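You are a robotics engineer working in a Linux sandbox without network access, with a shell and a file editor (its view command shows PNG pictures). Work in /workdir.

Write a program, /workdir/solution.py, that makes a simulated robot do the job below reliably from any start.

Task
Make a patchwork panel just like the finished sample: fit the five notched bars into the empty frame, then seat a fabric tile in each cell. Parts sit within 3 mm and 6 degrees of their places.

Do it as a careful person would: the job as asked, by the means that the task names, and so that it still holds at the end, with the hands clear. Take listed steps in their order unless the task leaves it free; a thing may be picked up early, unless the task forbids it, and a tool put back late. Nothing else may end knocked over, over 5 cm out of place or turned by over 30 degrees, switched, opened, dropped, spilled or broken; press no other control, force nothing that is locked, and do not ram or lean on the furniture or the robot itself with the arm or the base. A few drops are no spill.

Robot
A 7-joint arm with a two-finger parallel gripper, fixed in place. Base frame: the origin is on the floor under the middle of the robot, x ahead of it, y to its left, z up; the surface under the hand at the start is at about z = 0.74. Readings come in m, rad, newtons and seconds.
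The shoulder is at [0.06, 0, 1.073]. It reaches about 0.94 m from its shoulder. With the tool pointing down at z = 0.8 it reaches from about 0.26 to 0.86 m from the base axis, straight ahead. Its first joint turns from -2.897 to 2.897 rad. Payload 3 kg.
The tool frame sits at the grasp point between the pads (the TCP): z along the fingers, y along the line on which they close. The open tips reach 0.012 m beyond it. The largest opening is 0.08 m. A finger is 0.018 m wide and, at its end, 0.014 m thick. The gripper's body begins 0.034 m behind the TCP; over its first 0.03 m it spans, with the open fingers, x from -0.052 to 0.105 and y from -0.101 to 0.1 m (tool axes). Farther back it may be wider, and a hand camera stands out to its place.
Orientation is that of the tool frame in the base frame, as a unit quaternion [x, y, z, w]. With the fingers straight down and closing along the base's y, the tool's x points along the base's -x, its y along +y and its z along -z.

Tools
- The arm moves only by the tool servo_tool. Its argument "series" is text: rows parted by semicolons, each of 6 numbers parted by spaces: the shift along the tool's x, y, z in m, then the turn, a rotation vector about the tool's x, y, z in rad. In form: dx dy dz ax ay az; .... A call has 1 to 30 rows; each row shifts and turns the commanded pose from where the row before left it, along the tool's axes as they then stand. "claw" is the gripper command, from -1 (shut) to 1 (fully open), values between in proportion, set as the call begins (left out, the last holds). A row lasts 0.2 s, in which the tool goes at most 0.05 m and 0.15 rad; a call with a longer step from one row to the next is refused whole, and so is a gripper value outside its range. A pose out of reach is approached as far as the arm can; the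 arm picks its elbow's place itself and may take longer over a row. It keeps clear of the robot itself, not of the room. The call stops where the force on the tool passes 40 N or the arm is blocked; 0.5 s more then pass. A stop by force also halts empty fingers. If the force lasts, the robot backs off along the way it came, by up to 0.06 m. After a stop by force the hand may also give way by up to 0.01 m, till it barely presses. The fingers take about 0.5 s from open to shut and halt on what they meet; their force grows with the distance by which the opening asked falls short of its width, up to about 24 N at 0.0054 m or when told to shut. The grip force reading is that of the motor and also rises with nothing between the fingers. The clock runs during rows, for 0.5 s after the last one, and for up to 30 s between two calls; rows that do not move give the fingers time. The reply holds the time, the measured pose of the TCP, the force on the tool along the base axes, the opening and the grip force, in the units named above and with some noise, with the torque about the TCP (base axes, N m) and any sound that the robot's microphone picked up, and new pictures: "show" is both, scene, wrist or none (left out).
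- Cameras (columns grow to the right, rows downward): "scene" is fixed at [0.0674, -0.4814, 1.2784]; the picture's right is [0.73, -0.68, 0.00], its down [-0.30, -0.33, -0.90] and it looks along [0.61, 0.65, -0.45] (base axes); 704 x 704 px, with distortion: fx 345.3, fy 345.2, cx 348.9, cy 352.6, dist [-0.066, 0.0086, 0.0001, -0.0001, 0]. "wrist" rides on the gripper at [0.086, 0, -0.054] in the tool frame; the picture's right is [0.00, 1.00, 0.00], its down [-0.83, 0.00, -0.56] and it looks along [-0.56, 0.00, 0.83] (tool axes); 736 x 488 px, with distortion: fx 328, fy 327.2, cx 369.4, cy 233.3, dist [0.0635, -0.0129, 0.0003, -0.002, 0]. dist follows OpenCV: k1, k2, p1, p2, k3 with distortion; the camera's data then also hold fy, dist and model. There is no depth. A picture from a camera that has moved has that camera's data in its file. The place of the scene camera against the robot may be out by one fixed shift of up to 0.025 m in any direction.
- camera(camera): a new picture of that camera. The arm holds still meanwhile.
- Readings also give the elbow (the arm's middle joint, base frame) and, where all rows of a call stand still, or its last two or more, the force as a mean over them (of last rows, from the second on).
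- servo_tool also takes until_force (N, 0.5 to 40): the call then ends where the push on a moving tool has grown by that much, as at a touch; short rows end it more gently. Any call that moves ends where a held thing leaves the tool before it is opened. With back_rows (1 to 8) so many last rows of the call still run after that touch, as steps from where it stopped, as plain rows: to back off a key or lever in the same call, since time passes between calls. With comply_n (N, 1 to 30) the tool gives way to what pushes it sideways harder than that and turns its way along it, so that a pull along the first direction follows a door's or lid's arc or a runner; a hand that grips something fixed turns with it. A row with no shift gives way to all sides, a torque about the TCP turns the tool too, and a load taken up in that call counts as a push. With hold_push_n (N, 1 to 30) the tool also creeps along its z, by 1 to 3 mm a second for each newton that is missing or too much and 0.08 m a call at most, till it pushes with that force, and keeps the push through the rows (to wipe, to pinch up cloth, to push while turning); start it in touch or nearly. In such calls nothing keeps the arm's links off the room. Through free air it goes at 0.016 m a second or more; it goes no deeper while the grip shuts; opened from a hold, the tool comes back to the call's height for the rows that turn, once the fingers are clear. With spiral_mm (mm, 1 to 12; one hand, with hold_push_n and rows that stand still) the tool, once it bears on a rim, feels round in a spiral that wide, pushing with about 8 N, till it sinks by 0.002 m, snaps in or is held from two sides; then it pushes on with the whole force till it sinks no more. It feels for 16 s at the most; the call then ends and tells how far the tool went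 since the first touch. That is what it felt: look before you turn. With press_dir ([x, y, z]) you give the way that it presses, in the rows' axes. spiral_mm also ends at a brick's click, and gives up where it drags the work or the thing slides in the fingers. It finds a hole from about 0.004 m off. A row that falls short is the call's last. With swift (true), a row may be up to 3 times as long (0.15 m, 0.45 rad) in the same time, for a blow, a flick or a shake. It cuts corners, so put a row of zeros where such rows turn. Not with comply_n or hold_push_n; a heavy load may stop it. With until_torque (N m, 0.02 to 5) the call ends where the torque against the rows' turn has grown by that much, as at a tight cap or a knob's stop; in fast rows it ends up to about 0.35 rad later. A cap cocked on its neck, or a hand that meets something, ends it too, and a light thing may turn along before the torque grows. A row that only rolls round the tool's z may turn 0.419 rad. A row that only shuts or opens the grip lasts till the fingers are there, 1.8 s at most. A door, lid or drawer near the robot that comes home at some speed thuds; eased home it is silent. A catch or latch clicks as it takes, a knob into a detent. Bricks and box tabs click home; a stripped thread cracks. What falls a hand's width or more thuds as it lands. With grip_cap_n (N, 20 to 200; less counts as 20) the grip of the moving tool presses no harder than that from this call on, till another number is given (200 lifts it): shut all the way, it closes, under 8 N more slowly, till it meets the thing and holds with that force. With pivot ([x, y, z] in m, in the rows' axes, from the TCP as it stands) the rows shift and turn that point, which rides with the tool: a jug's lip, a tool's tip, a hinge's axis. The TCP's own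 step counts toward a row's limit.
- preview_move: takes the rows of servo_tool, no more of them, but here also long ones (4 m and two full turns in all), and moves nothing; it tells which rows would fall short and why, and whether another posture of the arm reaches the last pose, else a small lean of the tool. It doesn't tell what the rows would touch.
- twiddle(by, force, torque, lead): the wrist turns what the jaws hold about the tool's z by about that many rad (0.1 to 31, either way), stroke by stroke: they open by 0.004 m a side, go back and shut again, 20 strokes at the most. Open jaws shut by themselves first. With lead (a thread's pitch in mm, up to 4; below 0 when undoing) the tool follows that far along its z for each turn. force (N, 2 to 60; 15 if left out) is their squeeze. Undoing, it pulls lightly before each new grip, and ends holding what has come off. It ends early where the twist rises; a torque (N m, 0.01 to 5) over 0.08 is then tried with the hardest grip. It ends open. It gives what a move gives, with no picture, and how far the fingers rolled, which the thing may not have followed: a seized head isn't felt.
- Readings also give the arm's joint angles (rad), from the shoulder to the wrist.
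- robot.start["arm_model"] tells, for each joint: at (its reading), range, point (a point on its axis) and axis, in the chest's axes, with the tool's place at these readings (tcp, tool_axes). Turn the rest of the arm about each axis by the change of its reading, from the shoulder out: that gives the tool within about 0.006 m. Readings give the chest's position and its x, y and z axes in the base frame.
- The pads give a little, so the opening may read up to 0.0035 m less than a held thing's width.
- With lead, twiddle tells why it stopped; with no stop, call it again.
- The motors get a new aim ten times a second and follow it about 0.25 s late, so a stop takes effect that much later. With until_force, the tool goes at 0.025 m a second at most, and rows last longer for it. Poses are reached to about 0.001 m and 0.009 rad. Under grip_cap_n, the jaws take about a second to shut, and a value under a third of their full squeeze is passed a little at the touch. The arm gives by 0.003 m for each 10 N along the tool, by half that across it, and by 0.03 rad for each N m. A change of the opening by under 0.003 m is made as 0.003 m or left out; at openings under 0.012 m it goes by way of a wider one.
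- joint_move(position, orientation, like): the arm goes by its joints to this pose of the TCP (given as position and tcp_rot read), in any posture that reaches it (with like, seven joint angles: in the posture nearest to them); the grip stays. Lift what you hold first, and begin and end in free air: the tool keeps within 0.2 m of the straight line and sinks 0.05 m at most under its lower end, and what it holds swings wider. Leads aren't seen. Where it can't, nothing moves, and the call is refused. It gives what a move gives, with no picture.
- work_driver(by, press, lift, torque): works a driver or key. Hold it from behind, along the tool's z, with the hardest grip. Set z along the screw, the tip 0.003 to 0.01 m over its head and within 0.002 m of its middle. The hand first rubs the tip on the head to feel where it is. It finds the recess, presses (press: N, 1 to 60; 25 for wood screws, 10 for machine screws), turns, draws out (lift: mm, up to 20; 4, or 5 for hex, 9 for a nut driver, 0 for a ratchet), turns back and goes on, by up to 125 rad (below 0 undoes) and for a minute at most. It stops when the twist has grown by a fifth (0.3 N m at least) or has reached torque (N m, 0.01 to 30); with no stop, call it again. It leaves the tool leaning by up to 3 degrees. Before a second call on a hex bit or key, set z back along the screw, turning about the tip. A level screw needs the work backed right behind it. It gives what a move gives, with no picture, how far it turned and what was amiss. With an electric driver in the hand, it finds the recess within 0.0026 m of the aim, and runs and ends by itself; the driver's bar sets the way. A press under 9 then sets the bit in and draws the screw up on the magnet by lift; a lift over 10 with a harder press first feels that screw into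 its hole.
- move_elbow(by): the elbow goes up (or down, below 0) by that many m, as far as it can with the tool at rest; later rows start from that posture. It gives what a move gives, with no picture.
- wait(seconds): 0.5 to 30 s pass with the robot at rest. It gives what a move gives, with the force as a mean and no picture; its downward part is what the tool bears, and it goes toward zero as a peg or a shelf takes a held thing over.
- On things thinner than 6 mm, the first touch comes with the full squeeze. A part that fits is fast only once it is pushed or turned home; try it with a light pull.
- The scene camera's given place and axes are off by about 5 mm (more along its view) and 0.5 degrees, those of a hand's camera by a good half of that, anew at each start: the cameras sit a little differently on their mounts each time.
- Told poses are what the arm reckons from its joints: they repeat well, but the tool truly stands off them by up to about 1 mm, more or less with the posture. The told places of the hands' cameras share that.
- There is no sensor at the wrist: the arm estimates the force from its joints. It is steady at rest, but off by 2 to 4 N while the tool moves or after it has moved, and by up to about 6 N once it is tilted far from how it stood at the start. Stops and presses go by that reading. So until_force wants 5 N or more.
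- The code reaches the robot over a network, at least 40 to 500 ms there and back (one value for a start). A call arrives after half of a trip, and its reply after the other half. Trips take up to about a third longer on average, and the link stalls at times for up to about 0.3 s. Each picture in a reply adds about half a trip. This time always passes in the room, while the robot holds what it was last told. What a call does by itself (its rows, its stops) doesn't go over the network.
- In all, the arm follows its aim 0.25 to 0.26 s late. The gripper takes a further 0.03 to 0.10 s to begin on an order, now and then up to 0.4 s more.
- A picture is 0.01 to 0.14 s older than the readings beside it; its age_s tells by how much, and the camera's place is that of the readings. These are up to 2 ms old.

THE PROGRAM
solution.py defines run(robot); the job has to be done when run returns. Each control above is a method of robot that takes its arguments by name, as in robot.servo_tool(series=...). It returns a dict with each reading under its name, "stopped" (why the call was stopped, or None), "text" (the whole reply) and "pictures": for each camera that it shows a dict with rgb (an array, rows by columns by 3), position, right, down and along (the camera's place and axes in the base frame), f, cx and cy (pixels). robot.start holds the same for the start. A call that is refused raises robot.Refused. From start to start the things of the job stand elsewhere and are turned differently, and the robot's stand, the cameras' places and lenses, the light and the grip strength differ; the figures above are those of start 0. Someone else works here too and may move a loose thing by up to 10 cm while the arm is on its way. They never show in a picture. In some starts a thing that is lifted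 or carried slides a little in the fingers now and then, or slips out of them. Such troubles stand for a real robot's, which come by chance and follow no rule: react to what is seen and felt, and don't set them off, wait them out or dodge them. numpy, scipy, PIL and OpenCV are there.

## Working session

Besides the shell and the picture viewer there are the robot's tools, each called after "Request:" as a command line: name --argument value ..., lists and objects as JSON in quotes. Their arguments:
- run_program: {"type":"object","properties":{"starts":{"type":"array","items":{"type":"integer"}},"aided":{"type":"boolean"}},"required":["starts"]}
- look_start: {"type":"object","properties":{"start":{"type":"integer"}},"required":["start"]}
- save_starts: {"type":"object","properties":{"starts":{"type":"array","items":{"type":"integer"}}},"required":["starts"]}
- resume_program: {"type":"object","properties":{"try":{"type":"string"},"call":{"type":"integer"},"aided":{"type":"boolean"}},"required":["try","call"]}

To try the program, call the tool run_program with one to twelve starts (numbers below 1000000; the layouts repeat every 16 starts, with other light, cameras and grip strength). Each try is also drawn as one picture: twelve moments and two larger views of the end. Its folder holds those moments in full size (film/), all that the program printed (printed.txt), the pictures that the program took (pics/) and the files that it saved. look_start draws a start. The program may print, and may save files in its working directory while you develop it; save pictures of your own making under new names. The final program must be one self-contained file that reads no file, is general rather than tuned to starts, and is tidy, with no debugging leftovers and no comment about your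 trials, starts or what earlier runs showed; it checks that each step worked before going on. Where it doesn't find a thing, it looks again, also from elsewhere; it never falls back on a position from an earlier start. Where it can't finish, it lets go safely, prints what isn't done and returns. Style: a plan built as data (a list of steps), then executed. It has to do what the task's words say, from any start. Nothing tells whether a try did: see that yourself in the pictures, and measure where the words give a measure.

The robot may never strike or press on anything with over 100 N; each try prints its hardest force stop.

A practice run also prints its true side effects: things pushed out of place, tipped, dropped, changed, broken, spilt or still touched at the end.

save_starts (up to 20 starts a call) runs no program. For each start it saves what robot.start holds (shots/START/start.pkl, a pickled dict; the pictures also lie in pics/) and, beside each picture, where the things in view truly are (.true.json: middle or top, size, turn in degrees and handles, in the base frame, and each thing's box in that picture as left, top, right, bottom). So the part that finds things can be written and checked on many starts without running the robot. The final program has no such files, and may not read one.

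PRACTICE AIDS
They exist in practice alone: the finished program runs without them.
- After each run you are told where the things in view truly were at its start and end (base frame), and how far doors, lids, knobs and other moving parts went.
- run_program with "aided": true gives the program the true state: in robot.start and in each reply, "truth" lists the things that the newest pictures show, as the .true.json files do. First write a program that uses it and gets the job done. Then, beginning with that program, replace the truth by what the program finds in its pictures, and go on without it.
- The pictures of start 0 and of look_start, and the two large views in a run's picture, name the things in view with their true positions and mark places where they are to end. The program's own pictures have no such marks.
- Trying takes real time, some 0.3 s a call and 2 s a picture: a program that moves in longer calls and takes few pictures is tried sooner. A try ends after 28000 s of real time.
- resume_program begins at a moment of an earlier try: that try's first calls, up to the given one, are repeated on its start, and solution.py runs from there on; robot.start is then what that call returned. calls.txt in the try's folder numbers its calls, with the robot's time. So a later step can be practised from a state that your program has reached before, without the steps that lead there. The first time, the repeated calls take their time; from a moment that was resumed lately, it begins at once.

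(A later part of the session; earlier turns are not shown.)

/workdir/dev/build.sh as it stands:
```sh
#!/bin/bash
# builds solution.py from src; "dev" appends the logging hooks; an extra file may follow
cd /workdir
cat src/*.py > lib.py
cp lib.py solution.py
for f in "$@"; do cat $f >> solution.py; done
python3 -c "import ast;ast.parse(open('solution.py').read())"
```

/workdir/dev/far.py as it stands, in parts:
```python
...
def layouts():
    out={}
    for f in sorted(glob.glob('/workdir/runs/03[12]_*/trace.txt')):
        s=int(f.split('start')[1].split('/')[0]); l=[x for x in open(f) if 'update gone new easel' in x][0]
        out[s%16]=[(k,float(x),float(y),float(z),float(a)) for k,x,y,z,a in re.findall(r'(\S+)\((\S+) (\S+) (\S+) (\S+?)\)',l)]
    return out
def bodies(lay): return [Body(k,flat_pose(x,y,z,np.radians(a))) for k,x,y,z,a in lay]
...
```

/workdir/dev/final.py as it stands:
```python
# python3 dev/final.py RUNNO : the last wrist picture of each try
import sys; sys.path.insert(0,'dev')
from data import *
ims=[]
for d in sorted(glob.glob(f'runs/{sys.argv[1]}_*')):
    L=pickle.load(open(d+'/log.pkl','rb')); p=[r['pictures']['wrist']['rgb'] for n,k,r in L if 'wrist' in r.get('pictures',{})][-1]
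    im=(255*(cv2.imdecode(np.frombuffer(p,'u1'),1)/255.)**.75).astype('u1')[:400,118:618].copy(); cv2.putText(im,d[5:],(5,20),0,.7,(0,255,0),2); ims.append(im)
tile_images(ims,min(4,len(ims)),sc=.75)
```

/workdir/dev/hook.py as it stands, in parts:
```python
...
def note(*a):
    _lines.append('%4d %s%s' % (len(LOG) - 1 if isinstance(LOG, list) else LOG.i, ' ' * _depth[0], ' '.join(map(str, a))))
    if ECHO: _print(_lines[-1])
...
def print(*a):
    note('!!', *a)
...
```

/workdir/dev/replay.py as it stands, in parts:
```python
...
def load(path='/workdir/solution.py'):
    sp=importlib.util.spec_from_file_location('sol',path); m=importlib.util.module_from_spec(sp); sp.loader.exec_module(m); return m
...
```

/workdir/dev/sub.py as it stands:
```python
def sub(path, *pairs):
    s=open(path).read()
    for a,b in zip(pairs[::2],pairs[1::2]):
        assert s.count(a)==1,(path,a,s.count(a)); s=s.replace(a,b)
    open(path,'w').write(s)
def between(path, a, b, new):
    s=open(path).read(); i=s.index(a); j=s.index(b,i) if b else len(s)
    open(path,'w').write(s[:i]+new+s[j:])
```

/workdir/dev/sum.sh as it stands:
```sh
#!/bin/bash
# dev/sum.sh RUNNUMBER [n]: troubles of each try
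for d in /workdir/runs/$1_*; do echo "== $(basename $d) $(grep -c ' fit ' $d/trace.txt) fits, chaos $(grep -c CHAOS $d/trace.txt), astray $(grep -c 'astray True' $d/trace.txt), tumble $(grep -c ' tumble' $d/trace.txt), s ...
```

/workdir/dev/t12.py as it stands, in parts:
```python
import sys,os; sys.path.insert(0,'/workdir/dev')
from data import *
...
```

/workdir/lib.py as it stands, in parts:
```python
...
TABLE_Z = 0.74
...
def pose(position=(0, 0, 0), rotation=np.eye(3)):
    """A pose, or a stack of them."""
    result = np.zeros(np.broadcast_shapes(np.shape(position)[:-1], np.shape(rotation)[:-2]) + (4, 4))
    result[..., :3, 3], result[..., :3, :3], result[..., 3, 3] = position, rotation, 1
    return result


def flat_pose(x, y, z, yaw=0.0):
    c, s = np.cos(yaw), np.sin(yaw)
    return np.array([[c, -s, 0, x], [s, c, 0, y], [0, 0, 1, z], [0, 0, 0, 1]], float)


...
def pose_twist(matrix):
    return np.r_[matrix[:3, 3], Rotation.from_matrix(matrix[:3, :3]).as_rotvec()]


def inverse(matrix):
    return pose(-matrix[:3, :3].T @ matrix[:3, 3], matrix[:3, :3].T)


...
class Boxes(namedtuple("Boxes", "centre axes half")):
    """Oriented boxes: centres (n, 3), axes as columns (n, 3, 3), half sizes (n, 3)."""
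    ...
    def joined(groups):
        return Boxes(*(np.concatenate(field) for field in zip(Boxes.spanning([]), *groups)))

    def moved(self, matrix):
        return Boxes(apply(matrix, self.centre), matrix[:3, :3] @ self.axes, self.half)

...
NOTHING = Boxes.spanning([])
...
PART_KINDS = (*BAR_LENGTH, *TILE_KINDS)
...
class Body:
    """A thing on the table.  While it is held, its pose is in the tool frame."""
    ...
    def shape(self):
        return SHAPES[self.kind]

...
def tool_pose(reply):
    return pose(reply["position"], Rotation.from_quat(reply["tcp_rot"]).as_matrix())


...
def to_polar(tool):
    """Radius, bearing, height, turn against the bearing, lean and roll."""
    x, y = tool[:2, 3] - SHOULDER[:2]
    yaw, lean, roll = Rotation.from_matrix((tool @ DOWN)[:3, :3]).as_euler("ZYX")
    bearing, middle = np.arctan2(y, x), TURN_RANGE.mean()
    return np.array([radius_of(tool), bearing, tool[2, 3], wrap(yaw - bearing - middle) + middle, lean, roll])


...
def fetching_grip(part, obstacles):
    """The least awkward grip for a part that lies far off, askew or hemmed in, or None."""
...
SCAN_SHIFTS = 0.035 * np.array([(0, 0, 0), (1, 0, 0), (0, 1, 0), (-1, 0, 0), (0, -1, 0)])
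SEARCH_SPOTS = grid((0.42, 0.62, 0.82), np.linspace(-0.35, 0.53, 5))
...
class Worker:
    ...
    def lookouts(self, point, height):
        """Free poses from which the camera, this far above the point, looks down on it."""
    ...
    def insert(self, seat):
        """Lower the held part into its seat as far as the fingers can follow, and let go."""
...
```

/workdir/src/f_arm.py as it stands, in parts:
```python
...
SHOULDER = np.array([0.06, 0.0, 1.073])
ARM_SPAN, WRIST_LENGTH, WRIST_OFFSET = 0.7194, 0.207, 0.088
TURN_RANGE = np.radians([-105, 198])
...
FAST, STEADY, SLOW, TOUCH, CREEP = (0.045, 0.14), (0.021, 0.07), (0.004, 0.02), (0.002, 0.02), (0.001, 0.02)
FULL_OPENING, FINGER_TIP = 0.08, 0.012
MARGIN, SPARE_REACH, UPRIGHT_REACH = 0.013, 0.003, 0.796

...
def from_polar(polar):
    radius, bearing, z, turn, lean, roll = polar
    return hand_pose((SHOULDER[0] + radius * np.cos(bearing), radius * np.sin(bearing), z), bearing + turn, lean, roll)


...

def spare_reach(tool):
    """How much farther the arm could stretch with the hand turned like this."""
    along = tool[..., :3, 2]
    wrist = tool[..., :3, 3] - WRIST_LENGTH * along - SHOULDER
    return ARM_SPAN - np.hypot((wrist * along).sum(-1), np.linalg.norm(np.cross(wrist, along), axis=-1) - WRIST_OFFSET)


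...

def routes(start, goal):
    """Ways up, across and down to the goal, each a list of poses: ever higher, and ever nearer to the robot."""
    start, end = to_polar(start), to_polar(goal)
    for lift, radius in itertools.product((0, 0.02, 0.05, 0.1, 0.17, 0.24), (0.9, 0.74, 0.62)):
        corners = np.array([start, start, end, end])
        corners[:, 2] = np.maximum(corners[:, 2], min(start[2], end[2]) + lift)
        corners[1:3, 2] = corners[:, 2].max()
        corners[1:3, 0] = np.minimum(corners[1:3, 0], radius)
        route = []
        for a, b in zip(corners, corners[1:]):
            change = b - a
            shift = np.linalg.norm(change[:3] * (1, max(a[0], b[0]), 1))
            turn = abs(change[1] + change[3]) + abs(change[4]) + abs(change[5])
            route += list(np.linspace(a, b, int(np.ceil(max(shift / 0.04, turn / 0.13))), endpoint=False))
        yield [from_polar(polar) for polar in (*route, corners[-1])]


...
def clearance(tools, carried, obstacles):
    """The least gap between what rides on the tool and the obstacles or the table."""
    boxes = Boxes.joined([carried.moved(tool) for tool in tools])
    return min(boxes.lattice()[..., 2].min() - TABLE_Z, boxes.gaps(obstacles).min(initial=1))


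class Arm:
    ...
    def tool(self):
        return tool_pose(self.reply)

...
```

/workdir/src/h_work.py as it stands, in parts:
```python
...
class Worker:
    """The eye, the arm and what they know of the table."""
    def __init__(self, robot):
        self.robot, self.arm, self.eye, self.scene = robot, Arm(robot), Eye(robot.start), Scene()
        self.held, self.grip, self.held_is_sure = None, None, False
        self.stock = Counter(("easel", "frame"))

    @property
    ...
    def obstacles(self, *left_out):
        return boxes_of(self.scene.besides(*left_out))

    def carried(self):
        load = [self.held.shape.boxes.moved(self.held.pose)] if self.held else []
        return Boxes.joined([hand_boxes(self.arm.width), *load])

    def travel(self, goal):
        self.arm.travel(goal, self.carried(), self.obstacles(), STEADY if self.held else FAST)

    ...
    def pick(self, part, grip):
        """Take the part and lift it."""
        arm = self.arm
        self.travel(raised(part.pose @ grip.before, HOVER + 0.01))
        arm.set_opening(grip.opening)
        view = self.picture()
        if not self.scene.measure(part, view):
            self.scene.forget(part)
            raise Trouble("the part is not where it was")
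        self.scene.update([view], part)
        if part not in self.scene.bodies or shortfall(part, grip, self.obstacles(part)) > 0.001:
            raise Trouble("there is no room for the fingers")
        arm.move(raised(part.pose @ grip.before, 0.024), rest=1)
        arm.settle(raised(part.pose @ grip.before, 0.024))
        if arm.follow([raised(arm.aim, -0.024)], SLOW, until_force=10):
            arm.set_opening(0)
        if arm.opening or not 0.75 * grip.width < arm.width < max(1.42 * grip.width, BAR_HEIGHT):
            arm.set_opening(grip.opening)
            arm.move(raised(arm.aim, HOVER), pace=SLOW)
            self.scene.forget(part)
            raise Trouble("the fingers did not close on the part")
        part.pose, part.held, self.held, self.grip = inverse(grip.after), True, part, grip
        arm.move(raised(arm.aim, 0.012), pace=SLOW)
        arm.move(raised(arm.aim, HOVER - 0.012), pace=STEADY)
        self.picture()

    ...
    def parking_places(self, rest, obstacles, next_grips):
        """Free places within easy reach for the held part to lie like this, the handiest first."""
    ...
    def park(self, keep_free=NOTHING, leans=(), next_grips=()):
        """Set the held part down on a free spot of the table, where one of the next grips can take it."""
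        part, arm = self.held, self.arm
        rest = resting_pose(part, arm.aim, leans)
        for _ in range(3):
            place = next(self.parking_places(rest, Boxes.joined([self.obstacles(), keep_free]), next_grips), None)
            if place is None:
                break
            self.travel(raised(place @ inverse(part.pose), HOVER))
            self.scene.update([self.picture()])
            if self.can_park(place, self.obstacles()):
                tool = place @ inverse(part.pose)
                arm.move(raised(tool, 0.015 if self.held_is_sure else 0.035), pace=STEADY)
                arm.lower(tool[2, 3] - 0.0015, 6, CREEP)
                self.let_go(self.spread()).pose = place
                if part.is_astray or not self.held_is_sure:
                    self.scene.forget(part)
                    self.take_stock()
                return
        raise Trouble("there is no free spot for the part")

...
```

```bash
cd /workdir && cat > /tmp/j7.py <<'E'
import sys; sys.path.insert(0,'dev')
from data import *
for f in sorted(glob.glob('runs/03[2-9]_*/log.pkl'))+sorted(glob.glob('runs/02[89]_*/log.pkl')):
    L=pickle.load(open(f,'rb')); last=-9
    if '104' in f: continue
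    for i,(n,k,r) in enumerate(L):
        if 'position' not in r: continue
        q=np.array(r['joint angles']); t=[l for l in r['text'].split('\n') if 'out of reach' in l]
        odd=abs(q[4])>2.2 or q[6]<-3.62 or q[3]>3.0 or abs(q[2])>1.3
        if (t and ('032_start42' in f or len(t[0])>53)) or odd:
            if i-last>3: print(f[5:17],i,n,np.round(np.degrees(to_polar(tool_pose(r)))/[57.296,1,57.296,1,1,1],2),q.round(2),t[:1])
            last=i
E
python3 /tmp/j7.py | cut -c1-250 | head -50
```

```text
032_start42/ 8 move_elbow [  0.47 -33.98   1.01  -0.07  26.23  -0.05] [-0.06  0.13 -0.55  2.04  0.05  1.44 -0.05] ['out of reach, approached as far as the arm can: row 1']
032_start42/ 21 move_elbow [ 0.61  0.3   0.86 89.93 15.29 -0.13] [ 0.52  0.56 -0.48  1.97 -0.03  0.69 -1.46] ['out of reach, approached as far as the arm can: row 1']
032_start42/ 312 move_elbow [  0.6   -7.22   0.81 191.8   -0.12   0.11] [-0.26  0.56  0.13  2.04 -0.13  0.56 -3.26] ['out of reach, approached as far as the arm can: row 1']
032_start46/ 493 servo_tool [  0.5    9.22   0.81 167.15  39.48   7.23] [ 0.23  0.36 -0.08  2.36 -2.33  0.33 -0.59] []
032_start48/ 383 servo_tool [  0.29 -16.71   0.82 120.61   0.16   0.02] [ 1.59  0.66 -1.48  2.92  1.38  0.67 -3.  ] []
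032_start48/ 391 servo_tool [  0.29 -17.2    0.81 122.15   0.09  -0.07] [ 1.48  0.52 -1.39  2.91  1.35  0.52 -3.04] []
032_start49/ 394 servo_tool [  0.27 -29.47   0.82 123.2   -0.08  -0.08] [ 1.44  0.57 -1.53  2.97  1.36  0.59 -3.04] []
032_start49/ 403 servo_tool [  0.27 -29.63   0.81 124.25   0.08  -0.08] [ 1.32  0.13 -1.57  3.03  0.86  0.16 -2.74] []
035_start52/ 49 servo_tool [  0.49 -44.79   0.89 195.    14.78   0.11] [-0.75  0.08 -0.01  2.6   0.28  0.22 -3.64] []
035_start52/ 56 servo_tool [  0.46 -47.84   0.89 198.05  14.78   0.11] [-2.35  0.28  1.37  2.64 -0.64  0.26 -3.04] []
035_start52/ 69 move_elbow [  0.36 -14.35   0.89 164.06  15.    -0.01] [-0.62 -0.26  0.48  3.01  0.18  0.13 -2.94] ['out of reach, approached as far as the arm can: row 1']
035_start52/ 86 servo_tool [  0.33  17.33   0.89 132.62  15.25   0.07] [ 0.22 -0.34  0.06  3.03 -0.58  0.31 -1.79] []
037_start68/ 50 servo_tool [  0.49 -44.7    0.9  194.88  14.97  -0.06] [-0.74  0.09 -0.02  2.59  0.29  0.22 -3.65] []
037_start68/ 57 servo_tool [  0.47 -47.76   0.9  197.96  15.11   0.02] [-2.34  0.29  1.37  2.63 -0.65  0.26 -3.03] []
037_start68/ 72 servo_tool [  0.34 -21.73   0.9  172.03  14.86  -0.02] [-0.82 -0.36  0.68  3.03  0.72  0.19 -3.46] []
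037_start68/ 87 servo_tool [  0.33  16.74   0.9  133.34  14.75  -0.02] [ 0.22 -0.35  0.05  3.03 -0.54  0.32 -1.84] []
038_start24/ 150 servo_tool [  0.33  13.11   0.9  166.64  15.06  -0.15] [-0.32 -0.4   0.85  3.03  0.84  0.22 -3.43] []
038_start27/ 58 servo_tool [  0.47 -45.81   0.81 195.81  36.48   0.13] [-2.21  0.92  1.06  2.44 -2.44  0.36 -1.74] []
038_start27/ 95 servo_tool [  0.47 -45.96   0.81 196.05  37.08   0.12] [-2.27  0.98  1.09  2.46 -2.42  0.4  -1.82] []
038_start68/ 98 servo_tool [  0.42  47.44   0.81 170.65  36.07   0.13] [-0.58  0.69  1.16  2.66 -2.45  0.63 -1.13] []
039_start105 20 servo_tool [  0.57  -5.79   0.84 185.59  29.91  -0.29] [-0.38  0.46  0.34  2.4   0.39 -0.24 -3.65] []
028_start25/ 201 servo_tool [  0.38  23.95   0.81 186.43   0.11   0.03] [ 1.27  0.2  -0.74  2.74  0.52  0.28 -3.62] []
029_start17/ 592 servo_tool [  0.27 -29.3    0.82  33.88  -0.01   0.23] [ 1.44  0.72 -1.49  2.96  1.44  0.73 -1.51] []
029_start17/ 600 servo_tool [  0.28 -29.29   0.81  33.88  -0.34  -0.13] [ 1.32  0.42 -1.44  2.96  1.33  0.43 -1.48] []
029_start29/ 284 servo_tool [  0.33   6.82   0.89 143.28  15.02   0.15] [ 0.1  -0.29 -0.06  3.02 -0.71  0.24 -1.9 ] []
029_start29/ 324 servo_tool [  0.54   5.84   0.84 153.6   -0.52 -28.74] [-0.05  0.35  0.1   2.3   1.    0.51 -3.63] []
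029_start29/ 581 servo_tool [  0.64 -20.13   0.82 165.85  57.55   0.43] [-0.7   0.61  0.36  2.06 -2.62  0.6  -0.51] []
029_start29/ 608 servo_tool [  0.64 -20.24   0.81 164.74  50.04  -0.4 ] [-0.68  0.64  0.32  1.99 -2.48  0.44 -0.63] []
```

```bash
cd /workdir && cat > /tmp/e.py <<'E'
import sys; sys.path.insert(0,'/workdir/dev')
from sub import *
sub('src/f_arm.py','ARM_SPAN, WRIST_LENGTH, WRIST_OFFSET = 0.7194, 0.207, 0.088','UPPER_ARM, FOREARM, WRIST_LENGTH, WRIST_OFFSET = 0.3266, 0.3928, 0.207, 0.088')
between('src/f_arm.py','def spare_reach(tool):','def routes','''def wrist_place(tool):
    """How far the wrist is from the shoulder, and the angle from that line to the fingers."""
    fingers = tool[:3, 2]
    wrist = tool[:3, 3] - WRIST_LENGTH * fingers - SHOULDER
    along, across = wrist @ fingers, np.linalg.norm(np.cross(wrist, fingers)) - WRIST_OFFSET
    return np.hypot(along, across), np.arctan2(across, along)


def spare_reach(tool):
    """How much farther the arm could stretch with the hand turned like this."""
    return UPPER_ARM + FOREARM - wrist_place(tool)[0]


def reachable(tool, spare=SPARE_REACH):
    """Within the arm's span and the wrist's turn and bend, and with the fingers not pointing far back."""
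    if spare_reach(tool) < spare:
        return False
    (radius, bearing, _, turn, _, _), (span, angle) = to_polar(tool), wrist_place(tool)
    bend = angle - np.arccos(min((FOREARM ** 2 + span ** 2 - UPPER_ARM ** 2) / (2 * FOREARM * span), 1))
    outward = tool[:2, 2] @ (np.cos(bearing), np.sin(bearing))
    return radius > 0.2 and TURN_RANGE[0] < turn < TURN_RANGE[1] and bend > -0.3 and outward > -0.55


''')
sub('src/h_work.py','''        self.held, self.grip, self.held_is_sure = None, None, False
''','''        self.held, self.grip, self.held_is_sure = None, None, False
        self.tried = NOTHING  # the places already chosen for setting the held part down
''','''inverse(grip.after), True, part, grip
''','''inverse(grip.after), True, part, grip
        self.tried = NOTHING
''','''            place = next(self.parking_places(rest, Boxes.joined([self.obstacles(), keep_free]), next_grips), None)
            if place is None:
                break
''','''            taken = Boxes.joined([self.obstacles(), keep_free, self.tried])
            place = next(self.parking_places(rest, taken, next_grips), None)
            if place is None:
                break
            self.tried = Boxes.joined([self.tried, part.shape.boxes.moved(place)])
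''')
E
python3 /tmp/e.py; grep -n "spare_reach\|ARM_SPAN" src/*.py | cut -c1-140; cat > dev/x_reach.py <<'E'

# test harness: previews routes to random poses that the reach model accepts
def _run(robot):
    w = Worker(robot); rng = np.random.default_rng(int(np.asarray(robot.start['pictures']['wrist']['rgb'], int).sum())); n = bad = 0
    for turn in (0, 90, 180):
        w.arm.travel(from_polar([0.55, 0.1, 0.95, np.radians(turn), 0, 0]), w.carried(), NOTHING, FAST)
        k = 0
        while k < 130:
            p = [rng.uniform(.26, .92), rng.uniform(-.8, .9), 0.76 + rng.choice([0, .06]), rng.uniform(*TURN_RANGE), rng.uniform(-.9, 1.15) * rng.choice([.4, 1]), rng.uniform(-.5, .5) * rng.choice([0, .3, 1])]
            g = from_polar(p)
            if not reachable(g): continue
            route = next((r for r in routes(w.arm.aim, g) if min(map(spare_reach, r)) > 0.001), None)
            if route is None: note('noroute', np.round(p, 2)); continue
            k += 1; poses = [w.arm.aim] + [route[i] for i in np.linspace(0, len(route) - 1, min(29, len(route))).round().astype(int)][1:]
            r = robot._r.preview_move(series='; '.join(' '.join('%.6f' % x for x in pose_twist(inverse(a) @ b)) for a, b in zip(poses, poses[1:])))
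            note('P', turn, np.round(np.degrees(p) / [57.296, 1, 57.296, 1, 1, 1], 2), len(poses) - 1, r['text'].replace('\n', ' | ')[:400])
E
dev/build.sh dev/hook.py dev/x_reach.py; tail -12 dev/hook.py
```

```text
src/f_arm.py:48:def spare_reach(tool):
src/f_arm.py:55:    if spare_reach(tool) < spare:
src/f_arm.py:171:            if min(map(spare_reach, route)) > 0.001 and clearance(route, carried, obstacles) > margin > 0:
src/g_grips.py:85:    margins = [spare_reach(tool) - SPARE_REACH,
src/g_grips.py:99:        margins = [bite - 0.28 * size[2], spare_reach(part.pose @ grip.before) - SPARE_REACH, when_level - 0.007]
        if r.get('pictures'):
            r = dict(r, pictures={c: dict(p, rgb=cv2.imencode('.png', np.asarray(p['rgb']), [cv2.IMWRITE_PNG_COMPRESSION, 1])[1].tobytes()) for c, p in r['pictures'].items()})
        out.append((n, k, r))
    return out
def run(robot):
    global LOG
    logged = _Logged(robot); LOG = logged.log; t0 = _time.process_time()
    try: _run(logged)
    except Exception: print(_tb.format_exc()[-600:]); _print(_tb.format_exc()[-100:])
    finally:
        note('END clock', LOG[-1][2].get('clock'), 'cpu %.0f' % (_time.process_time() - t0))
        open('trace.txt', 'w').write('\n'.join(_lines) + '\n'); _pickle.dump(_pack(logged.log), open("log.pkl", "wb"))
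```

Request:
run_program --starts '[1]'

```text
start 1: the program ran to its end; ended at 82 s after 393 calls; force stops 0; side effects: none; picture: runs/040_start1/film.png
truly, at the start (base frame, m): empty panel frame middle [0.634, 0.037, 0.752], turned -92.0 degrees; long lattice bar middle [0.795, 0.339, 0.751], turned -149.0 degrees; long lattice bar middle [0.675, 0.32, 0.762], turned -90.0 degrees; short lattice bar middle [0.635, 0.319, 0.762], turned -90.0 degrees; short lattice bar middle [0.595, 0.319, 0.762], turned -90.0 degrees; short lattice bar middle [0.555, 0.319, 0.762], turned -90.0 degrees; red fabric tile middle [0.494, -0.374, 0.752], turned 96.0 degrees; two-colour fabric tile middle [0.701, -0.305, 0.752], turned 151.0 degrees; two-colour fabric tile middle [0.571, -0.258, 0.752], turned -146.0 degrees; red fabric tile middle [0.901, -0.164, 0.752], turned -8.0 degrees; yellow fabric tile middle [0.591, 0.45, 0.752], turned 97.0 degrees; blue fabric tile middle [0.474, -0.14, 0.752], turned 139.0 degrees; blue fabric tile middle [0.379, 0.241, 0.752], turned 96.0 degrees; yellow fabric tile middle [0.3, -0.135, 0.752], turned 95.0 degrees; red fabric tile middle [0.788, -0.108, 0.752], turned -13.0 degrees; two-colour fabric tile middle [0.723, -0.208, 0.752], turned 111.0 degrees
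truly, at the end (base frame, m): empty panel frame middle [0.634, 0.037, 0.752], turned -92.0 degrees; long lattice bar middle [0.795, 0.339, 0.751], turned -149.0 degrees; long lattice bar middle [0.675, 0.32, 0.762], turned -90.0 degrees; short lattice bar middle [0.635, 0.319, 0.762], turned -90.0 degrees; short lattice bar middle [0.595, 0.319, 0.762], turned -90.0 degrees; short lattice bar middle [0.555, 0.319, 0.762], turned -90.0 degrees; red fabric tile middle [0.494, -0.374, 0.752], turned 96.0 degrees; two-colour fabric tile middle [0.701, -0.305, 0.752], turned 151.0 degrees; two-colour fabric tile middle [0.571, -0.258, 0.752], turned -146.0 degrees; red fabric tile middle [0.901, -0.164, 0.752], turned -8.0 degrees; yellow fabric tile middle [0.591, 0.45, 0.752], turned 97.0 degrees; blue fabric tile middle [0.474, -0.14, 0.752], turned 139.0 degrees; blue fabric tile middle [0.379, 0.241, 0.752], turned 96.0 degrees; yellow fabric tile middle [0.3, -0.135, 0.752], turned 95.0 degrees; red fabric tile middle [0.788, -0.108, 0.752], turned -13.0 degrees; two-colour fabric tile middle [0.723, -0.208, 0.752], turned 111.0 degrees
```

```bash
cd /workdir && f=runs/040_start1/trace.txt; grep -c " P " $f; grep -c noroute $f; sed -n 1p $f | cut -c1-300; grep " P " $f | grep -c "short"; grep " P " $f | grep "short by" | sed 's/  */ /g' | cut -c1-230 | head -30
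```

```text
390
0
   1 P 0 [  0.43  33.54   0.82   8.92 -11.93  -8.19] 12 every row is in reach
10
 1 P 0 [ 0.3 -18.89 0.82 -40.95 -31.68 0. ] 18 would fall short: row 13, 14, 15, 16, 17, 18 (row 13: the arm would meet the robot's body; short by 0.017 m and 0.07 rad; another posture of the arm reaches the last pose)
 1 P 0 [ 0.26 16.34 0.76 -95.93 30.9 8.5 ] 22 would fall short: row 17, 18, 19, 20 (row 17: joint 4 at its end (1 is at the shoulder); short by 0.005 m and 0.035 rad; another posture of the arm reaches the last pose)
 1 P 0 [ 0.29 -43.06 0.76 132.47 61.09 -8.04] 26 would fall short: row 19, 20, 21 (row 19: the arm would meet the robot's body; short by 0.01 m and 0.052 rad; another posture of the arm reaches the last pose)
 2 P 90 [ 0.26 5.5 0.76 126.16 10.36 -4.63] 13 would fall short: row 8, 9, 10, 11, 12, 13 (row 8: joint 4 at its end (1 is at the shoulder); short by 0.024 m and 0.052 rad; another posture of the arm reaches the last pose)
 2 P 90 [ 0.3 -13.05 0.76 136.65 49.06 0.98] 16 would fall short: row 10, 11 (row 10: joint 4 at its end (1 is at the shoulder); short by 0.003 m and 0.017 rad; another posture of the arm reaches the last pose)
 3 P 180 [ 0.27 -8.07 0.82 108.64 18.98 -13.81] 20 would fall short: row 13, 14, 15, 16, 17, 18, 19, 20 (row 13: the arm would meet the robot's body; short by 0.003 m and 0.017 rad; another posture of the arm reaches the last pose
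 3 P 180 [ 0.26 28.39 0.82 162.72 15.98 -8.31] 14 would fall short: row 9, 10, 11, 12, 13, 14 (row 9: the arm would meet the robot's body; short by 0.025 m and 0.035 rad; another posture of the arm reaches the last pose)
 3 P 180 [ 0.41 40.59 0.82 -71.29 -39.76 7.01] 28 would fall short: row 25 (row 25: the arm would meet the robot's body; short by 0.016 m and 0.209 rad; another posture of the arm reaches the last pose)
 3 P 180 [ 0.26 14.09 0.82 96.41 -11.22 -17.74] 18 would fall short: row 13, 14 (row 13: the arm would meet the robot's body; short by 0.018 m and 0.087 rad; another posture of the arm reaches the last pose)
 3 P 180 [ 0.31 -19.12 0.76 196.98 11.96 1.08] 14 would fall short: row 10, 11, 12, 13, 14 (row 10: the arm would meet the robot's body; short by 0.032 m and 0.0 rad; another posture of the arm reaches the last pose)
```

```bash
cd /workdir && cat > /tmp/e.py <<'E'
import sys; sys.path.insert(0,'/workdir/dev')
from sub import *
between('src/f_arm.py','def reachable(','def routes','''def reachable(tool, spare=SPARE_REACH):
    """Within the arm's span and the wrist's turn and bend, and with the fingers not pointing far back."""
    span, angle = wrist_place(tool)
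    if not LEAST_SPAN < span < UPPER_ARM + FOREARM - spare:
        return False
    _, bearing, _, turn, _, _ = to_polar(tool)
    bend = angle - np.arccos((FOREARM ** 2 + span ** 2 - UPPER_ARM ** 2) / (2 * FOREARM * span))
    outward = tool[:2, 2] @ (np.cos(bearing), np.sin(bearing))
    return TURN_RANGE[0] < turn < TURN_RANGE[1] and bend > -0.3 and outward > -0.55


''')
sub('src/f_arm.py','MARGIN, SPARE_REACH, UPRIGHT_REACH = 0.013, 0.003, 0.796','MARGIN, SPARE_REACH, UPRIGHT_REACH, LEAST_SPAN = 0.013, 0.003, 0.796, 0.24')
E
python3 /tmp/e.py; sed -i 's/rng.uniform(.26, .92), /rng.uniform(.19, .45), /' dev/x_reach.py; dev/build.sh dev/hook.py dev/x_reach.py; cat > /tmp/near.py <<'E'
import sys; sys.path.insert(0,'/workdir/dev')
from far import *
import types
rng=np.random.default_rng(0)
for r in (.2,.22,.24,.26,.28,.3):
    out=[]
    for k in ('red','red','red','long'):
        a=rng.uniform(-.5,.5); p=Body(k,flat_pose(.06+r*np.cos(a),r*np.sin(a),TABLE_Z,rng.uniform(0,3))); g=fetching_grip(p,NOTHING)
        out.append(g and np.round(np.degrees(to_polar(p.pose@g.before)[3:])).tolist())
    print(r,out)
st=pickle.load(open(sorted(glob.glob('/workdir/shots/*/start.pkl'))[0],'rb'))
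w=Worker(types.SimpleNamespace(start=st)); w.scene.bodies=[b for b in bodies(layouts()[4]) if b.kind not in PART_KINDS]
for spot in [*SEARCH_SPOTS,(.3,0),(.27,-.1),(.25,.2),(.33,.1)]:
    n=sum(all(map(reachable,pose(SCAN_SHIFTS)@t)) and clearance(pose(SCAN_SHIFTS)@t,w.carried(),w.obstacles())>.02 for t in w.lookouts(np.r_[spot,TABLE_Z],.23))
    print(np.round(spot,2),n,end='; ')
E
python3 /tmp/near.py
```

```text
0.2 [[38.0, 33.0, 0.0], [29.0, 31.0, -0.0], [-41.0, 33.0, -0.0], [133.0, -25.0, 0.0]]
0.22 [[-22.0, 25.0, 0.0], [-18.0, 24.0, -0.0], [165.0, -24.0, -0.0], [17.0, 24.0, 0.0]]
0.24 [[162.0, -19.0, -0.0], [-6.0, 19.0, -0.0], [-41.0, 22.0, -0.0], [-77.0, 36.0, -0.0]]
0.26 [[149.0, -15.0, 0.0], [140.0, -16.0, 0.0], [11.0, 13.0, -0.0], [55.0, 19.0, -0.0]]
0.28 [[-35.0, 9.0, -0.0], [-38.0, 9.0, -0.0], [-26.0, 8.0, 0.0], [36.0, 8.0, 0.0]]
0.3 [[-39.0, 1.0, -0.0], [53.0, 1.0, 0.0], [159.0, -1.0, 0.0], [-57.0, 1.0, -0.0]]
[ 0.42 -0.35] 20; [ 0.42 -0.13] 15; [0.42 0.09] 14; [0.42 0.31] 19; [0.42 0.53] 17; [ 0.62 -0.35] 17; [ 0.62 -0.13] 19; [0.62 0.09] 20; [0.62 0.31] 17; [0.62 0.53] 8; [ 0.82 -0.35] 3; [ 0.82 -0.13] 5; [0.82 0.09] 5; [0.82 0.31] 5; [0.82 0.53] 0; [0.3 0. ] 3; [ 0.27 -0.1 ] 3; [0.25 0.2 ] 4; [0.33 0.1 ] 6; 
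```

Request:
run_program --starts '[0]'

```text
start 0: the program ran to its end; ended at 121 s after 393 calls; force stops 0; side effects: none; picture: runs/041_start0/film.png
truly, at the start (base frame, m): empty panel frame middle [0.671, 0.052, 0.752], turned -84.0 degrees; long lattice bar middle [0.767, 0.216, 0.747], turned -1.0 degrees; long lattice bar middle [0.724, 0.381, 0.762], turned -92.0 degrees; short lattice bar middle [0.684, 0.383, 0.762], turned -92.0 degrees; short lattice bar middle [0.644, 0.384, 0.762], turned -92.0 degrees; short lattice bar middle [0.604, 0.386, 0.762], turned -92.0 degrees; red fabric tile middle [0.512, -0.323, 0.752], turned -147.0 degrees; two-colour fabric tile middle [0.483, -0.127, 0.752], turned 163.0 degrees; two-colour fabric tile middle [0.648, -0.149, 0.752], turned 127.0 degrees; red fabric tile middle [0.537, -0.215, 0.752], turned -29.0 degrees; yellow fabric tile middle [0.408, 0.3, 0.752], turned 22.0 degrees; blue fabric tile middle [0.865, -0.121, 0.752], turned -108.0 degrees; blue fabric tile middle [0.43, 0.406, 0.752], turned -1.0 degrees; yellow fabric tile middle [0.338, -0.085, 0.752], turned -165.0 degrees; red fabric tile middle [0.468, -0.011, 0.752], turned -57.0 degrees; two-colour fabric tile middle [0.502, 0.194, 0.752], turned 130.0 degrees
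truly, at the end (base frame, m): empty panel frame middle [0.671, 0.052, 0.752], turned -84.0 degrees; long lattice bar middle [0.767, 0.216, 0.747], turned -1.0 degrees; long lattice bar middle [0.724, 0.381, 0.762], turned -92.0 degrees; short lattice bar middle [0.684, 0.383, 0.762], turned -92.0 degrees; short lattice bar middle [0.644, 0.384, 0.762], turned -92.0 degrees; short lattice bar middle [0.604, 0.386, 0.762], turned -92.0 degrees; red fabric tile middle [0.512, -0.323, 0.752], turned -147.0 degrees; two-colour fabric tile middle [0.483, -0.127, 0.752], turned 163.0 degrees; two-colour fabric tile middle [0.648, -0.149, 0.752], turned 127.0 degrees; red fabric tile middle [0.537, -0.215, 0.752], turned -29.0 degrees; yellow fabric tile middle [0.408, 0.3, 0.752], turned 22.0 degrees; blue fabric tile middle [0.865, -0.121, 0.752], turned -108.0 degrees; blue fabric tile middle [0.43, 0.406, 0.752], turned -1.0 degrees; yellow fabric tile middle [0.338, -0.085, 0.752], turned -165.0 degrees; red fabric tile middle [0.468, -0.011, 0.752], turned -57.0 degrees; two-colour fabric tile middle [0.502, 0.194, 0.752], turned 130.0 degrees
```

```bash
cd /workdir && f=runs/041_start0/trace.txt; grep -c " P " $f; grep " P " $f | grep "short by" | sed 's/  */ /g; s/(1 is at the shoulder)//; s/; another posture.*//; s/would fall short//' | cut -c1-200 | head -30; grep -h -o "(0\.[23][0-9]* [-0-9.]* 0.740" runs/03[12]_*/trace.txt | sort -u | head -8
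```

```text
390
(0.298 -0.220 0.740
(0.299 -0.135 0.740
(0.316 0.315 0.740
(0.339 -0.085 0.740
(0.340 0.209 0.740
(0.344 -0.202 0.740
(0.347 -0.258 0.740
(0.349 0.343 0.740
```

```bash
cd /workdir && dev/build.sh dev/hook.py && cp -r src bak/src_042
```

```text
(no output)
```

Request:
run_program --starts '[104,108,109,110,111,112,113,114,115]'

```text
start 104: the program ran to its end; ended at 967 s after 543 calls; force stops 0; side effects: none; picture: runs/042_start104/film.png
truly, at the start (base frame, m): empty panel frame middle [0.634, -0.057, 0.752], turned -91.0 degrees; long lattice bar middle [0.826, 0.26, 0.747], turned -89.0 degrees; long lattice bar middle [0.719, 0.207, 0.762], turned -88.0 degrees; short lattice bar middle [0.679, 0.205, 0.762], turned -88.0 degrees; short lattice bar middle [0.639, 0.204, 0.762], turned -88.0 degrees; short lattice bar middle [0.599, 0.202, 0.762], turned -88.0 degrees; red fabric tile middle [0.407, -0.39, 0.752], turned -41.0 degrees; two-colour fabric tile middle [0.771, -0.431, 0.752], turned 175.0 degrees; two-colour fabric tile middle [0.412, -0.109, 0.752], turned -95.0 degrees; red fabric tile middle [0.64, -0.322, 0.752], turned 104.0 degrees; yellow fabric tile middle [0.424, 0.171, 0.752], turned 70.0 degrees; blue fabric tile middle [0.899, -0.239, 0.752], turned 146.0 degrees; blue fabric tile middle [0.485, 0.349, 0.752], turned -106.0 degrees; yellow fabric tile middle [0.747, -0.277, 0.752], turned -158.0 degrees; red fabric tile middle [0.562, -0.385, 0.752], turned -23.0 degrees; two-colour fabric tile middle [0.385, -0.203, 0.752], turned -81.0 degrees
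truly, at the end (base frame, m):

start 108: the program ran to its end; ended at 1092 s after 582 calls; force stops 0; side effects: none; picture: runs/042_start108/film.png
truly, at the start (base frame, m): empty panel frame middle [0.477, 0.027, 0.752], turned 57.0 degrees; long lattice bar middle [0.765, 0.326, 0.762], turned -84.0 degrees; long lattice bar middle [0.725, 0.322, 0.762], turned -84.0 degrees; short lattice bar middle [0.686, 0.317, 0.762], turned -84.0 degrees; short lattice bar middle [0.646, 0.313, 0.762], turned -84.0 degrees; short lattice bar middle [0.606, 0.309, 0.762], turned -84.0 degrees; red fabric tile middle [0.685, -0.016, 0.752], turned 153.0 degrees; two-colour fabric tile middle [0.671, -0.352, 0.752], turned 85.0 degrees; two-colour fabric tile middle [0.484, -0.183, 0.752], turned 61.0 degrees; red fabric tile middle [0.763, -0.437, 0.752], turned 151.0 degrees; yellow fabric tile middle [0.469, 0.28, 0.752], turned 77.0 degrees; blue fabric tile middle [0.377, -0.205, 0.752], turned 122.0 degrees; blue fabric tile middle [0.57, 0.471, 0.752], turned -86.0 degrees; yellow fabric tile middle [0.864, -0.26, 0.752], turned -128.0 degrees; red fabric tile middle [0.776, -0.137, 0.752], turned 6.0 degrees; two-colour fabric tile middle [0.472, -0.335, 0.752], turned 48.0 degrees
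truly, at the end (base frame, m):

start 109: the program ran to its end; ended at 879 s after 516 calls; force stops 0; side effects: none; picture: runs/042_start109/film.png
truly, at the start (base frame, m): empty panel frame middle [0.628, 0.028, 0.752], turned 162.0 degrees; long lattice bar middle [0.74, 0.322, 0.762], turned -85.0 degrees; long lattice bar middle [0.701, 0.318, 0.762], turned -85.0 degrees; short lattice bar middle [0.661, 0.315, 0.762], turned -85.0 degrees; short lattice bar middle [0.621, 0.311, 0.762], turned -85.0 degrees; short lattice bar middle [0.581, 0.308, 0.762], turned -85.0 degrees; red fabric tile middle [0.779, -0.233, 0.752], turned -57.0 degrees; two-colour fabric tile middle [0.664, -0.171, 0.752], turned -122.0 degrees; two-colour fabric tile middle [0.566, -0.206, 0.752], turned -96.0 degrees; red fabric tile middle [0.695, -0.297, 0.752], turned 122.0 degrees; yellow fabric tile middle [0.385, 0.383, 0.752], turned 32.0 degrees; blue fabric tile middle [0.692, -0.403, 0.752], turned -5.0 degrees; blue fabric tile middle [0.604, 0.48, 0.752], turned 116.0 degrees; yellow fabric tile middle [0.41, -0.354, 0.752], turned 98.0 degrees; red fabric tile middle [0.611, -0.352, 0.752], turned 54.0 degrees; two-colour fabric tile middle [0.615, -0.278, 0.752], turned -87.0 degrees
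truly, at the end (base frame, m): empty panel frame middle [0.628, 0.029, 0.752], turned 162.0 degrees; long lattice bar middle [0.637, 0.056, 0.757], turned -18.0 degrees; long lattice bar middle [0.62, 0.002, 0.757], turned -18.0 degrees; short lattice bar middle [0.683, 0.011, 0.757], turned -108.0 degrees; short lattice bar middle [0.628, 0.029, 0.757], turned -108.0 degrees; short lattice bar middle [0.574, 0.046, 0.757], turned -108.0 degrees; red fabric tile middle [0.727, 0.056, 0.762], turned -18.0 degrees; two-colour fabric tile middle [0.618, 0.092, 0.762], turned 72.0 degrees; two-colour fabric tile middle [0.674, 0.075, 0.762], turned -18.0 degrees; red fabric tile middle [0.692, -0.052, 0.762], turned 162.0 degrees; yellow fabric tile middle [0.71, 0.002, 0.762], turned 72.0 degrees; blue fabric tile middle [0.601, 0.038, 0.762], turned -17.0 degrees; blue fabric tile middle [0.655, 0.02, 0.762], turned 72.0 degrees; yellow fabric tile middle [0.547, 0.056, 0.762], turned 72.0 degrees; red fabric tile middle [0.564, 0.11, 0.762], turned 72.0 degrees; two-colour fabric tile middle [0.583, -0.017, 0.762], turned 162.0 degrees

start 110: the program ran to its end; ended at 1094 s after 541 calls; force stops 0; side effects: none; picture: runs/042_start110/film.png
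truly, at the start (base frame, m): empty panel frame middle [0.724, -0.064, 0.752], turned -90.0 degrees; long lattice bar middle [0.723, 0.239, 0.762], turned -86.0 degrees; long lattice bar middle [0.684, 0.236, 0.762], turned -86.0 degrees; short lattice bar middle [0.644, 0.233, 0.762], turned -86.0 degrees; short lattice bar middle [0.604, 0.23, 0.762], turned -86.0 degrees; short lattice bar middle [0.564, 0.227, 0.762], turned -86.0 degrees; red fabric tile middle [0.678, -0.302, 0.752], turned 26.0 degrees; two-colour fabric tile middle [0.819, -0.346, 0.752], turned -100.0 degrees; two-colour fabric tile middle [0.669, -0.454, 0.752], turned -90.0 degrees; red fabric tile middle [0.402, -0.191, 0.752], turned -174.0 degrees; yellow fabric tile middle [0.614, 0.371, 0.752], turned -26.0 degrees; blue fabric tile middle [0.57, -0.367, 0.752], turned -172.0 degrees; blue fabric tile middle [0.908, 0.106, 0.752], turned 92.0 degrees; yellow fabric tile middle [0.572, -0.499, 0.752], turned -170.0 degrees; red fabric tile middle [0.504, -0.156, 0.752], turned -110.0 degrees; two-colour fabric tile middle [0.487, -0.251, 0.752], turned 72.0 degrees
truly, at the end (base frame, m):

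start 111: the program ran to its end; ended at 971 s after 567 calls; force stops 0; side effects: none; picture: runs/042_start111/film.png
truly, at the start (base frame, m): empty panel frame middle [0.739, 0.045, 0.752], turned -74.0 degrees; long lattice bar middle [0.597, 0.436, 0.747], turned -104.0 degrees; long lattice bar middle [0.577, 0.136, 0.747], turned 96.0 degrees; short lattice bar middle [0.842, 0.326, 0.762], turned -118.0 degrees; short lattice bar middle [0.806, 0.345, 0.762], turned -118.0 degrees; short lattice bar middle [0.771, 0.363, 0.762], turned -118.0 degrees; red fabric tile middle [0.557, -0.196, 0.752], turned 136.0 degrees; two-colour fabric tile middle [0.759, -0.162, 0.752], turned -101.0 degrees; two-colour fabric tile middle [0.412, -0.092, 0.752], turned 140.0 degrees; red fabric tile middle [0.548, -0.05, 0.752], turned -72.0 degrees; yellow fabric tile middle [0.396, 0.027, 0.752], turned 36.0 degrees; blue fabric tile middle [0.399, -0.232, 0.752], turned 79.0 degrees; blue fabric tile middle [0.508, 0.04, 0.752], turned 94.0 degrees; yellow fabric tile middle [0.721, -0.399, 0.752], turned -134.0 degrees; red fabric tile middle [0.603, -0.419, 0.752], turned -27.0 degrees; two-colour fabric tile middle [0.761, -0.297, 0.752], turned -12.0 degrees
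truly, at the end (base frame, m):

start 112: the program ran to its end; ended at 867 s after 496 calls; force stops 0; side effects: none; picture: runs/042_start112/film.png
truly, at the start (base frame, m): empty panel frame middle [0.671, 0.051, 0.752], turned -84.0 degrees; long lattice bar middle [0.767, 0.216, 0.747], turned -1.0 degrees; long lattice bar middle [0.724, 0.381, 0.762], turned -92.0 degrees; short lattice bar middle [0.684, 0.383, 0.762], turned -92.0 degrees; short lattice bar middle [0.644, 0.384, 0.762], turned -92.0 degrees; short lattice bar middle [0.604, 0.386, 0.762], turned -92.0 degrees; red fabric tile middle [0.512, -0.323, 0.752], turned -147.0 degrees; two-colour fabric tile middle [0.483, -0.128, 0.752], turned 163.0 degrees; two-colour fabric tile middle [0.648, -0.149, 0.752], turned 127.0 degrees; red fabric tile middle [0.537, -0.215, 0.752], turned -29.0 degrees; yellow fabric tile middle [0.408, 0.3, 0.752], turned 22.0 degrees; blue fabric tile middle [0.865, -0.121, 0.752], turned -108.0 degrees; blue fabric tile middle [0.43, 0.406, 0.752], turned -1.0 degrees; yellow fabric tile middle [0.338, -0.086, 0.752], turned -165.0 degrees; red fabric tile middle [0.468, -0.012, 0.752], turned -57.0 degrees; two-colour fabric tile middle [0.503, 0.194, 0.752], turned 129.0 degrees
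truly, at the end (base frame, m):

start 113: the program ran to its end; ended at 950 s after 576 calls; force stops 0; side effects: none; picture: runs/042_start113/film.png
truly, at the start (base frame, m): empty panel frame middle [0.634, 0.037, 0.752], turned -92.0 degrees; long lattice bar middle [0.795, 0.339, 0.751], turned -149.0 degrees; long lattice bar middle [0.675, 0.32, 0.762], turned -90.0 degrees; short lattice bar middle [0.635, 0.319, 0.762], turned -90.0 degrees; short lattice bar middle [0.595, 0.319, 0.762], turned -90.0 degrees; short lattice bar middle [0.555, 0.319, 0.762], turned -90.0 degrees; red fabric tile middle [0.494, -0.374, 0.752], turned 96.0 degrees; two-colour fabric tile middle [0.701, -0.305, 0.752], turned 151.0 degrees; two-colour fabric tile middle [0.571, -0.258, 0.752], turned -146.0 degrees; red fabric tile middle [0.901, -0.164, 0.752], turned -8.0 degrees; yellow fabric tile middle [0.591, 0.45, 0.752], turned 97.0 degrees; blue fabric tile middle [0.474, -0.14, 0.752], turned 139.0 degrees; blue fabric tile middle [0.379, 0.241, 0.752], turned 96.0 degrees; yellow fabric tile middle [0.3, -0.135, 0.752], turned 95.0 degrees; red fabric tile middle [0.788, -0.108, 0.752], turned -13.0 degrees; two-colour fabric tile middle [0.723, -0.208, 0.752], turned 111.0 degrees
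truly, at the end (base frame, m):

start 114: the program ran to its end; ended at 1181 s after 581 calls; force stops 0; side effects: none; picture: runs/042_start114/film.png
truly, at the start (base frame, m): empty panel frame middle [0.71, 0.17, 0.752], turned -90.0 degrees; long lattice bar middle [0.608, 0.325, 0.747], turned 4.0 degrees; long lattice bar middle [0.566, 0.602, 0.747], turned -7.0 degrees; short lattice bar middle [0.723, 0.445, 0.762], turned -95.0 degrees; short lattice bar middle [0.683, 0.449, 0.762], turned -95.0 degrees; short lattice bar middle [0.644, 0.452, 0.762], turned -95.0 degrees; red fabric tile middle [0.648, -0.033, 0.752], turned -145.0 degrees; two-colour fabric tile middle [0.758, -0.135, 0.752], turned -109.0 degrees; two-colour fabric tile middle [0.611, -0.148, 0.752], turned -84.0 degrees; red fabric tile middle [0.871, -0.119, 0.752], turned -82.0 degrees; yellow fabric tile middle [0.542, 0.416, 0.752], turned 65.0 degrees; blue fabric tile middle [0.438, 0.056, 0.752], turned -168.0 degrees; blue fabric tile middle [0.545, 0.095, 0.752], turned -6.0 degrees; yellow fabric tile middle [0.589, -0.248, 0.752], turned 101.0 degrees; red fabric tile middle [0.778, -0.269, 0.752], turned 56.0 degrees; two-colour fabric tile middle [0.511, -0.074, 0.752], turned -91.0 degrees
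truly, at the end (base frame, m):

start 115: the program ran to its end; ended at 1000 s after 607 calls; force stops 0; side effects: none; picture: runs/042_start115/film.png
truly, at the start (base frame, m): empty panel frame middle [0.663, 0.109, 0.752], turned 0.0 degrees; long lattice bar middle [0.725, 0.366, 0.762], turned -85.0 degrees; long lattice bar middle [0.768, 0.378, 0.747], turned 104.0 degrees; short lattice bar middle [0.645, 0.36, 0.762], turned -85.0 degrees; short lattice bar middle [0.606, 0.357, 0.762], turned -85.0 degrees; short lattice bar middle [0.566, 0.353, 0.762], turned -85.0 degrees; red fabric tile middle [0.668, -0.099, 0.752], turned 33.0 degrees; two-colour fabric tile middle [0.469, -0.072, 0.752], turned 47.0 degrees; two-colour fabric tile middle [0.72, -0.18, 0.752], turned 161.0 degrees; red fabric tile middle [0.836, -0.221, 0.752], turned -159.0 degrees; yellow fabric tile middle [0.476, 0.196, 0.752], turned -105.0 degrees; blue fabric tile middle [0.799, -0.377, 0.752], turned 3.0 degrees; blue fabric tile middle [0.52, 0.526, 0.752], turned -24.0 degrees; yellow fabric tile middle [0.737, -0.29, 0.752], turned 174.0 degrees; red fabric tile middle [0.445, -0.247, 0.752], turned 70.0 degrees; two-colour fabric tile middle [0.555, -0.059, 0.752], turned -134.0 degrees
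truly, at the end (base frame, m):
```

```bash
cd /workdir; dev/sum.sh 042 6; python3 dev/final.py 042
```

```text
== 042_start104 18 fits, chaos 0, astray 0, tumble 0, stand 0, survey 1,  543 END clock 967.2 cpu 59
 262 !! red-3,1: the fingers did not close on the part
 543 !! The panel is finished.
== 042_start108 18 fits, chaos 0, astray 0, tumble 0, stand 0, survey 1,  582 END clock 1092.0 cpu 45
  51 !! gathering far parts: the part is not where it was
 212 !! short bar 2: the part does not go in
 582 !! The panel is finished.
== 042_start109 19 fits, chaos 0, astray 0, tumble 0, stand 0, survey 1,  516 END clock 879.0 cpu 36
 148 !! short bar 3: stopped in row 2: the held thing left the tool
 348 !! red-1,4: the fingers did not close on the part
 516 !! The panel is finished.
== 042_start110 17 fits, chaos 0, astray 0, tumble 0, stand 0, survey 1,  541 END clock 1093.5 cpu 44
 541 !! The panel is finished.
== 042_start111 18 fits, chaos 0, astray 0, tumble 0, stand 0, survey 1,  567 END clock 970.5 cpu 55
 100 !! long bar 1: stopped in row 2: the held thing left the tool
 567 !! The panel is finished.
== 042_start112 18 fits, chaos 0, astray 0, tumble 0, stand 0, survey 1,  496 END clock 867.0 cpu 50
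 380 !! yellow-2,1: there is no room for the fingers
 496 !! The panel is finished.
== 042_start113 18 fits, chaos 0, astray 0, tumble 0, stand 0, survey 1,  576 END clock 949.4 cpu 51
  32 !! gathering far parts: there is no room for the fingers
 437 !! yellow-2,1: there is no room for the fingers
 576 !! The panel is finished.
== 042_start114 18 fits, chaos 0, astray 0, tumble 0, stand 0, survey 1,  581 END clock 1180.8 cpu 53
 287 !! red-3,1: the part does not go in
 581 !! The panel is finished.
== 042_start115 17 fits, chaos 0, astray 0, tumble 0, stand 0, survey 1,  607 END clock 999.5 cpu 70
  56 !! gathering far parts: the fingers did not close on the part
 607 !! The panel is finished.
```

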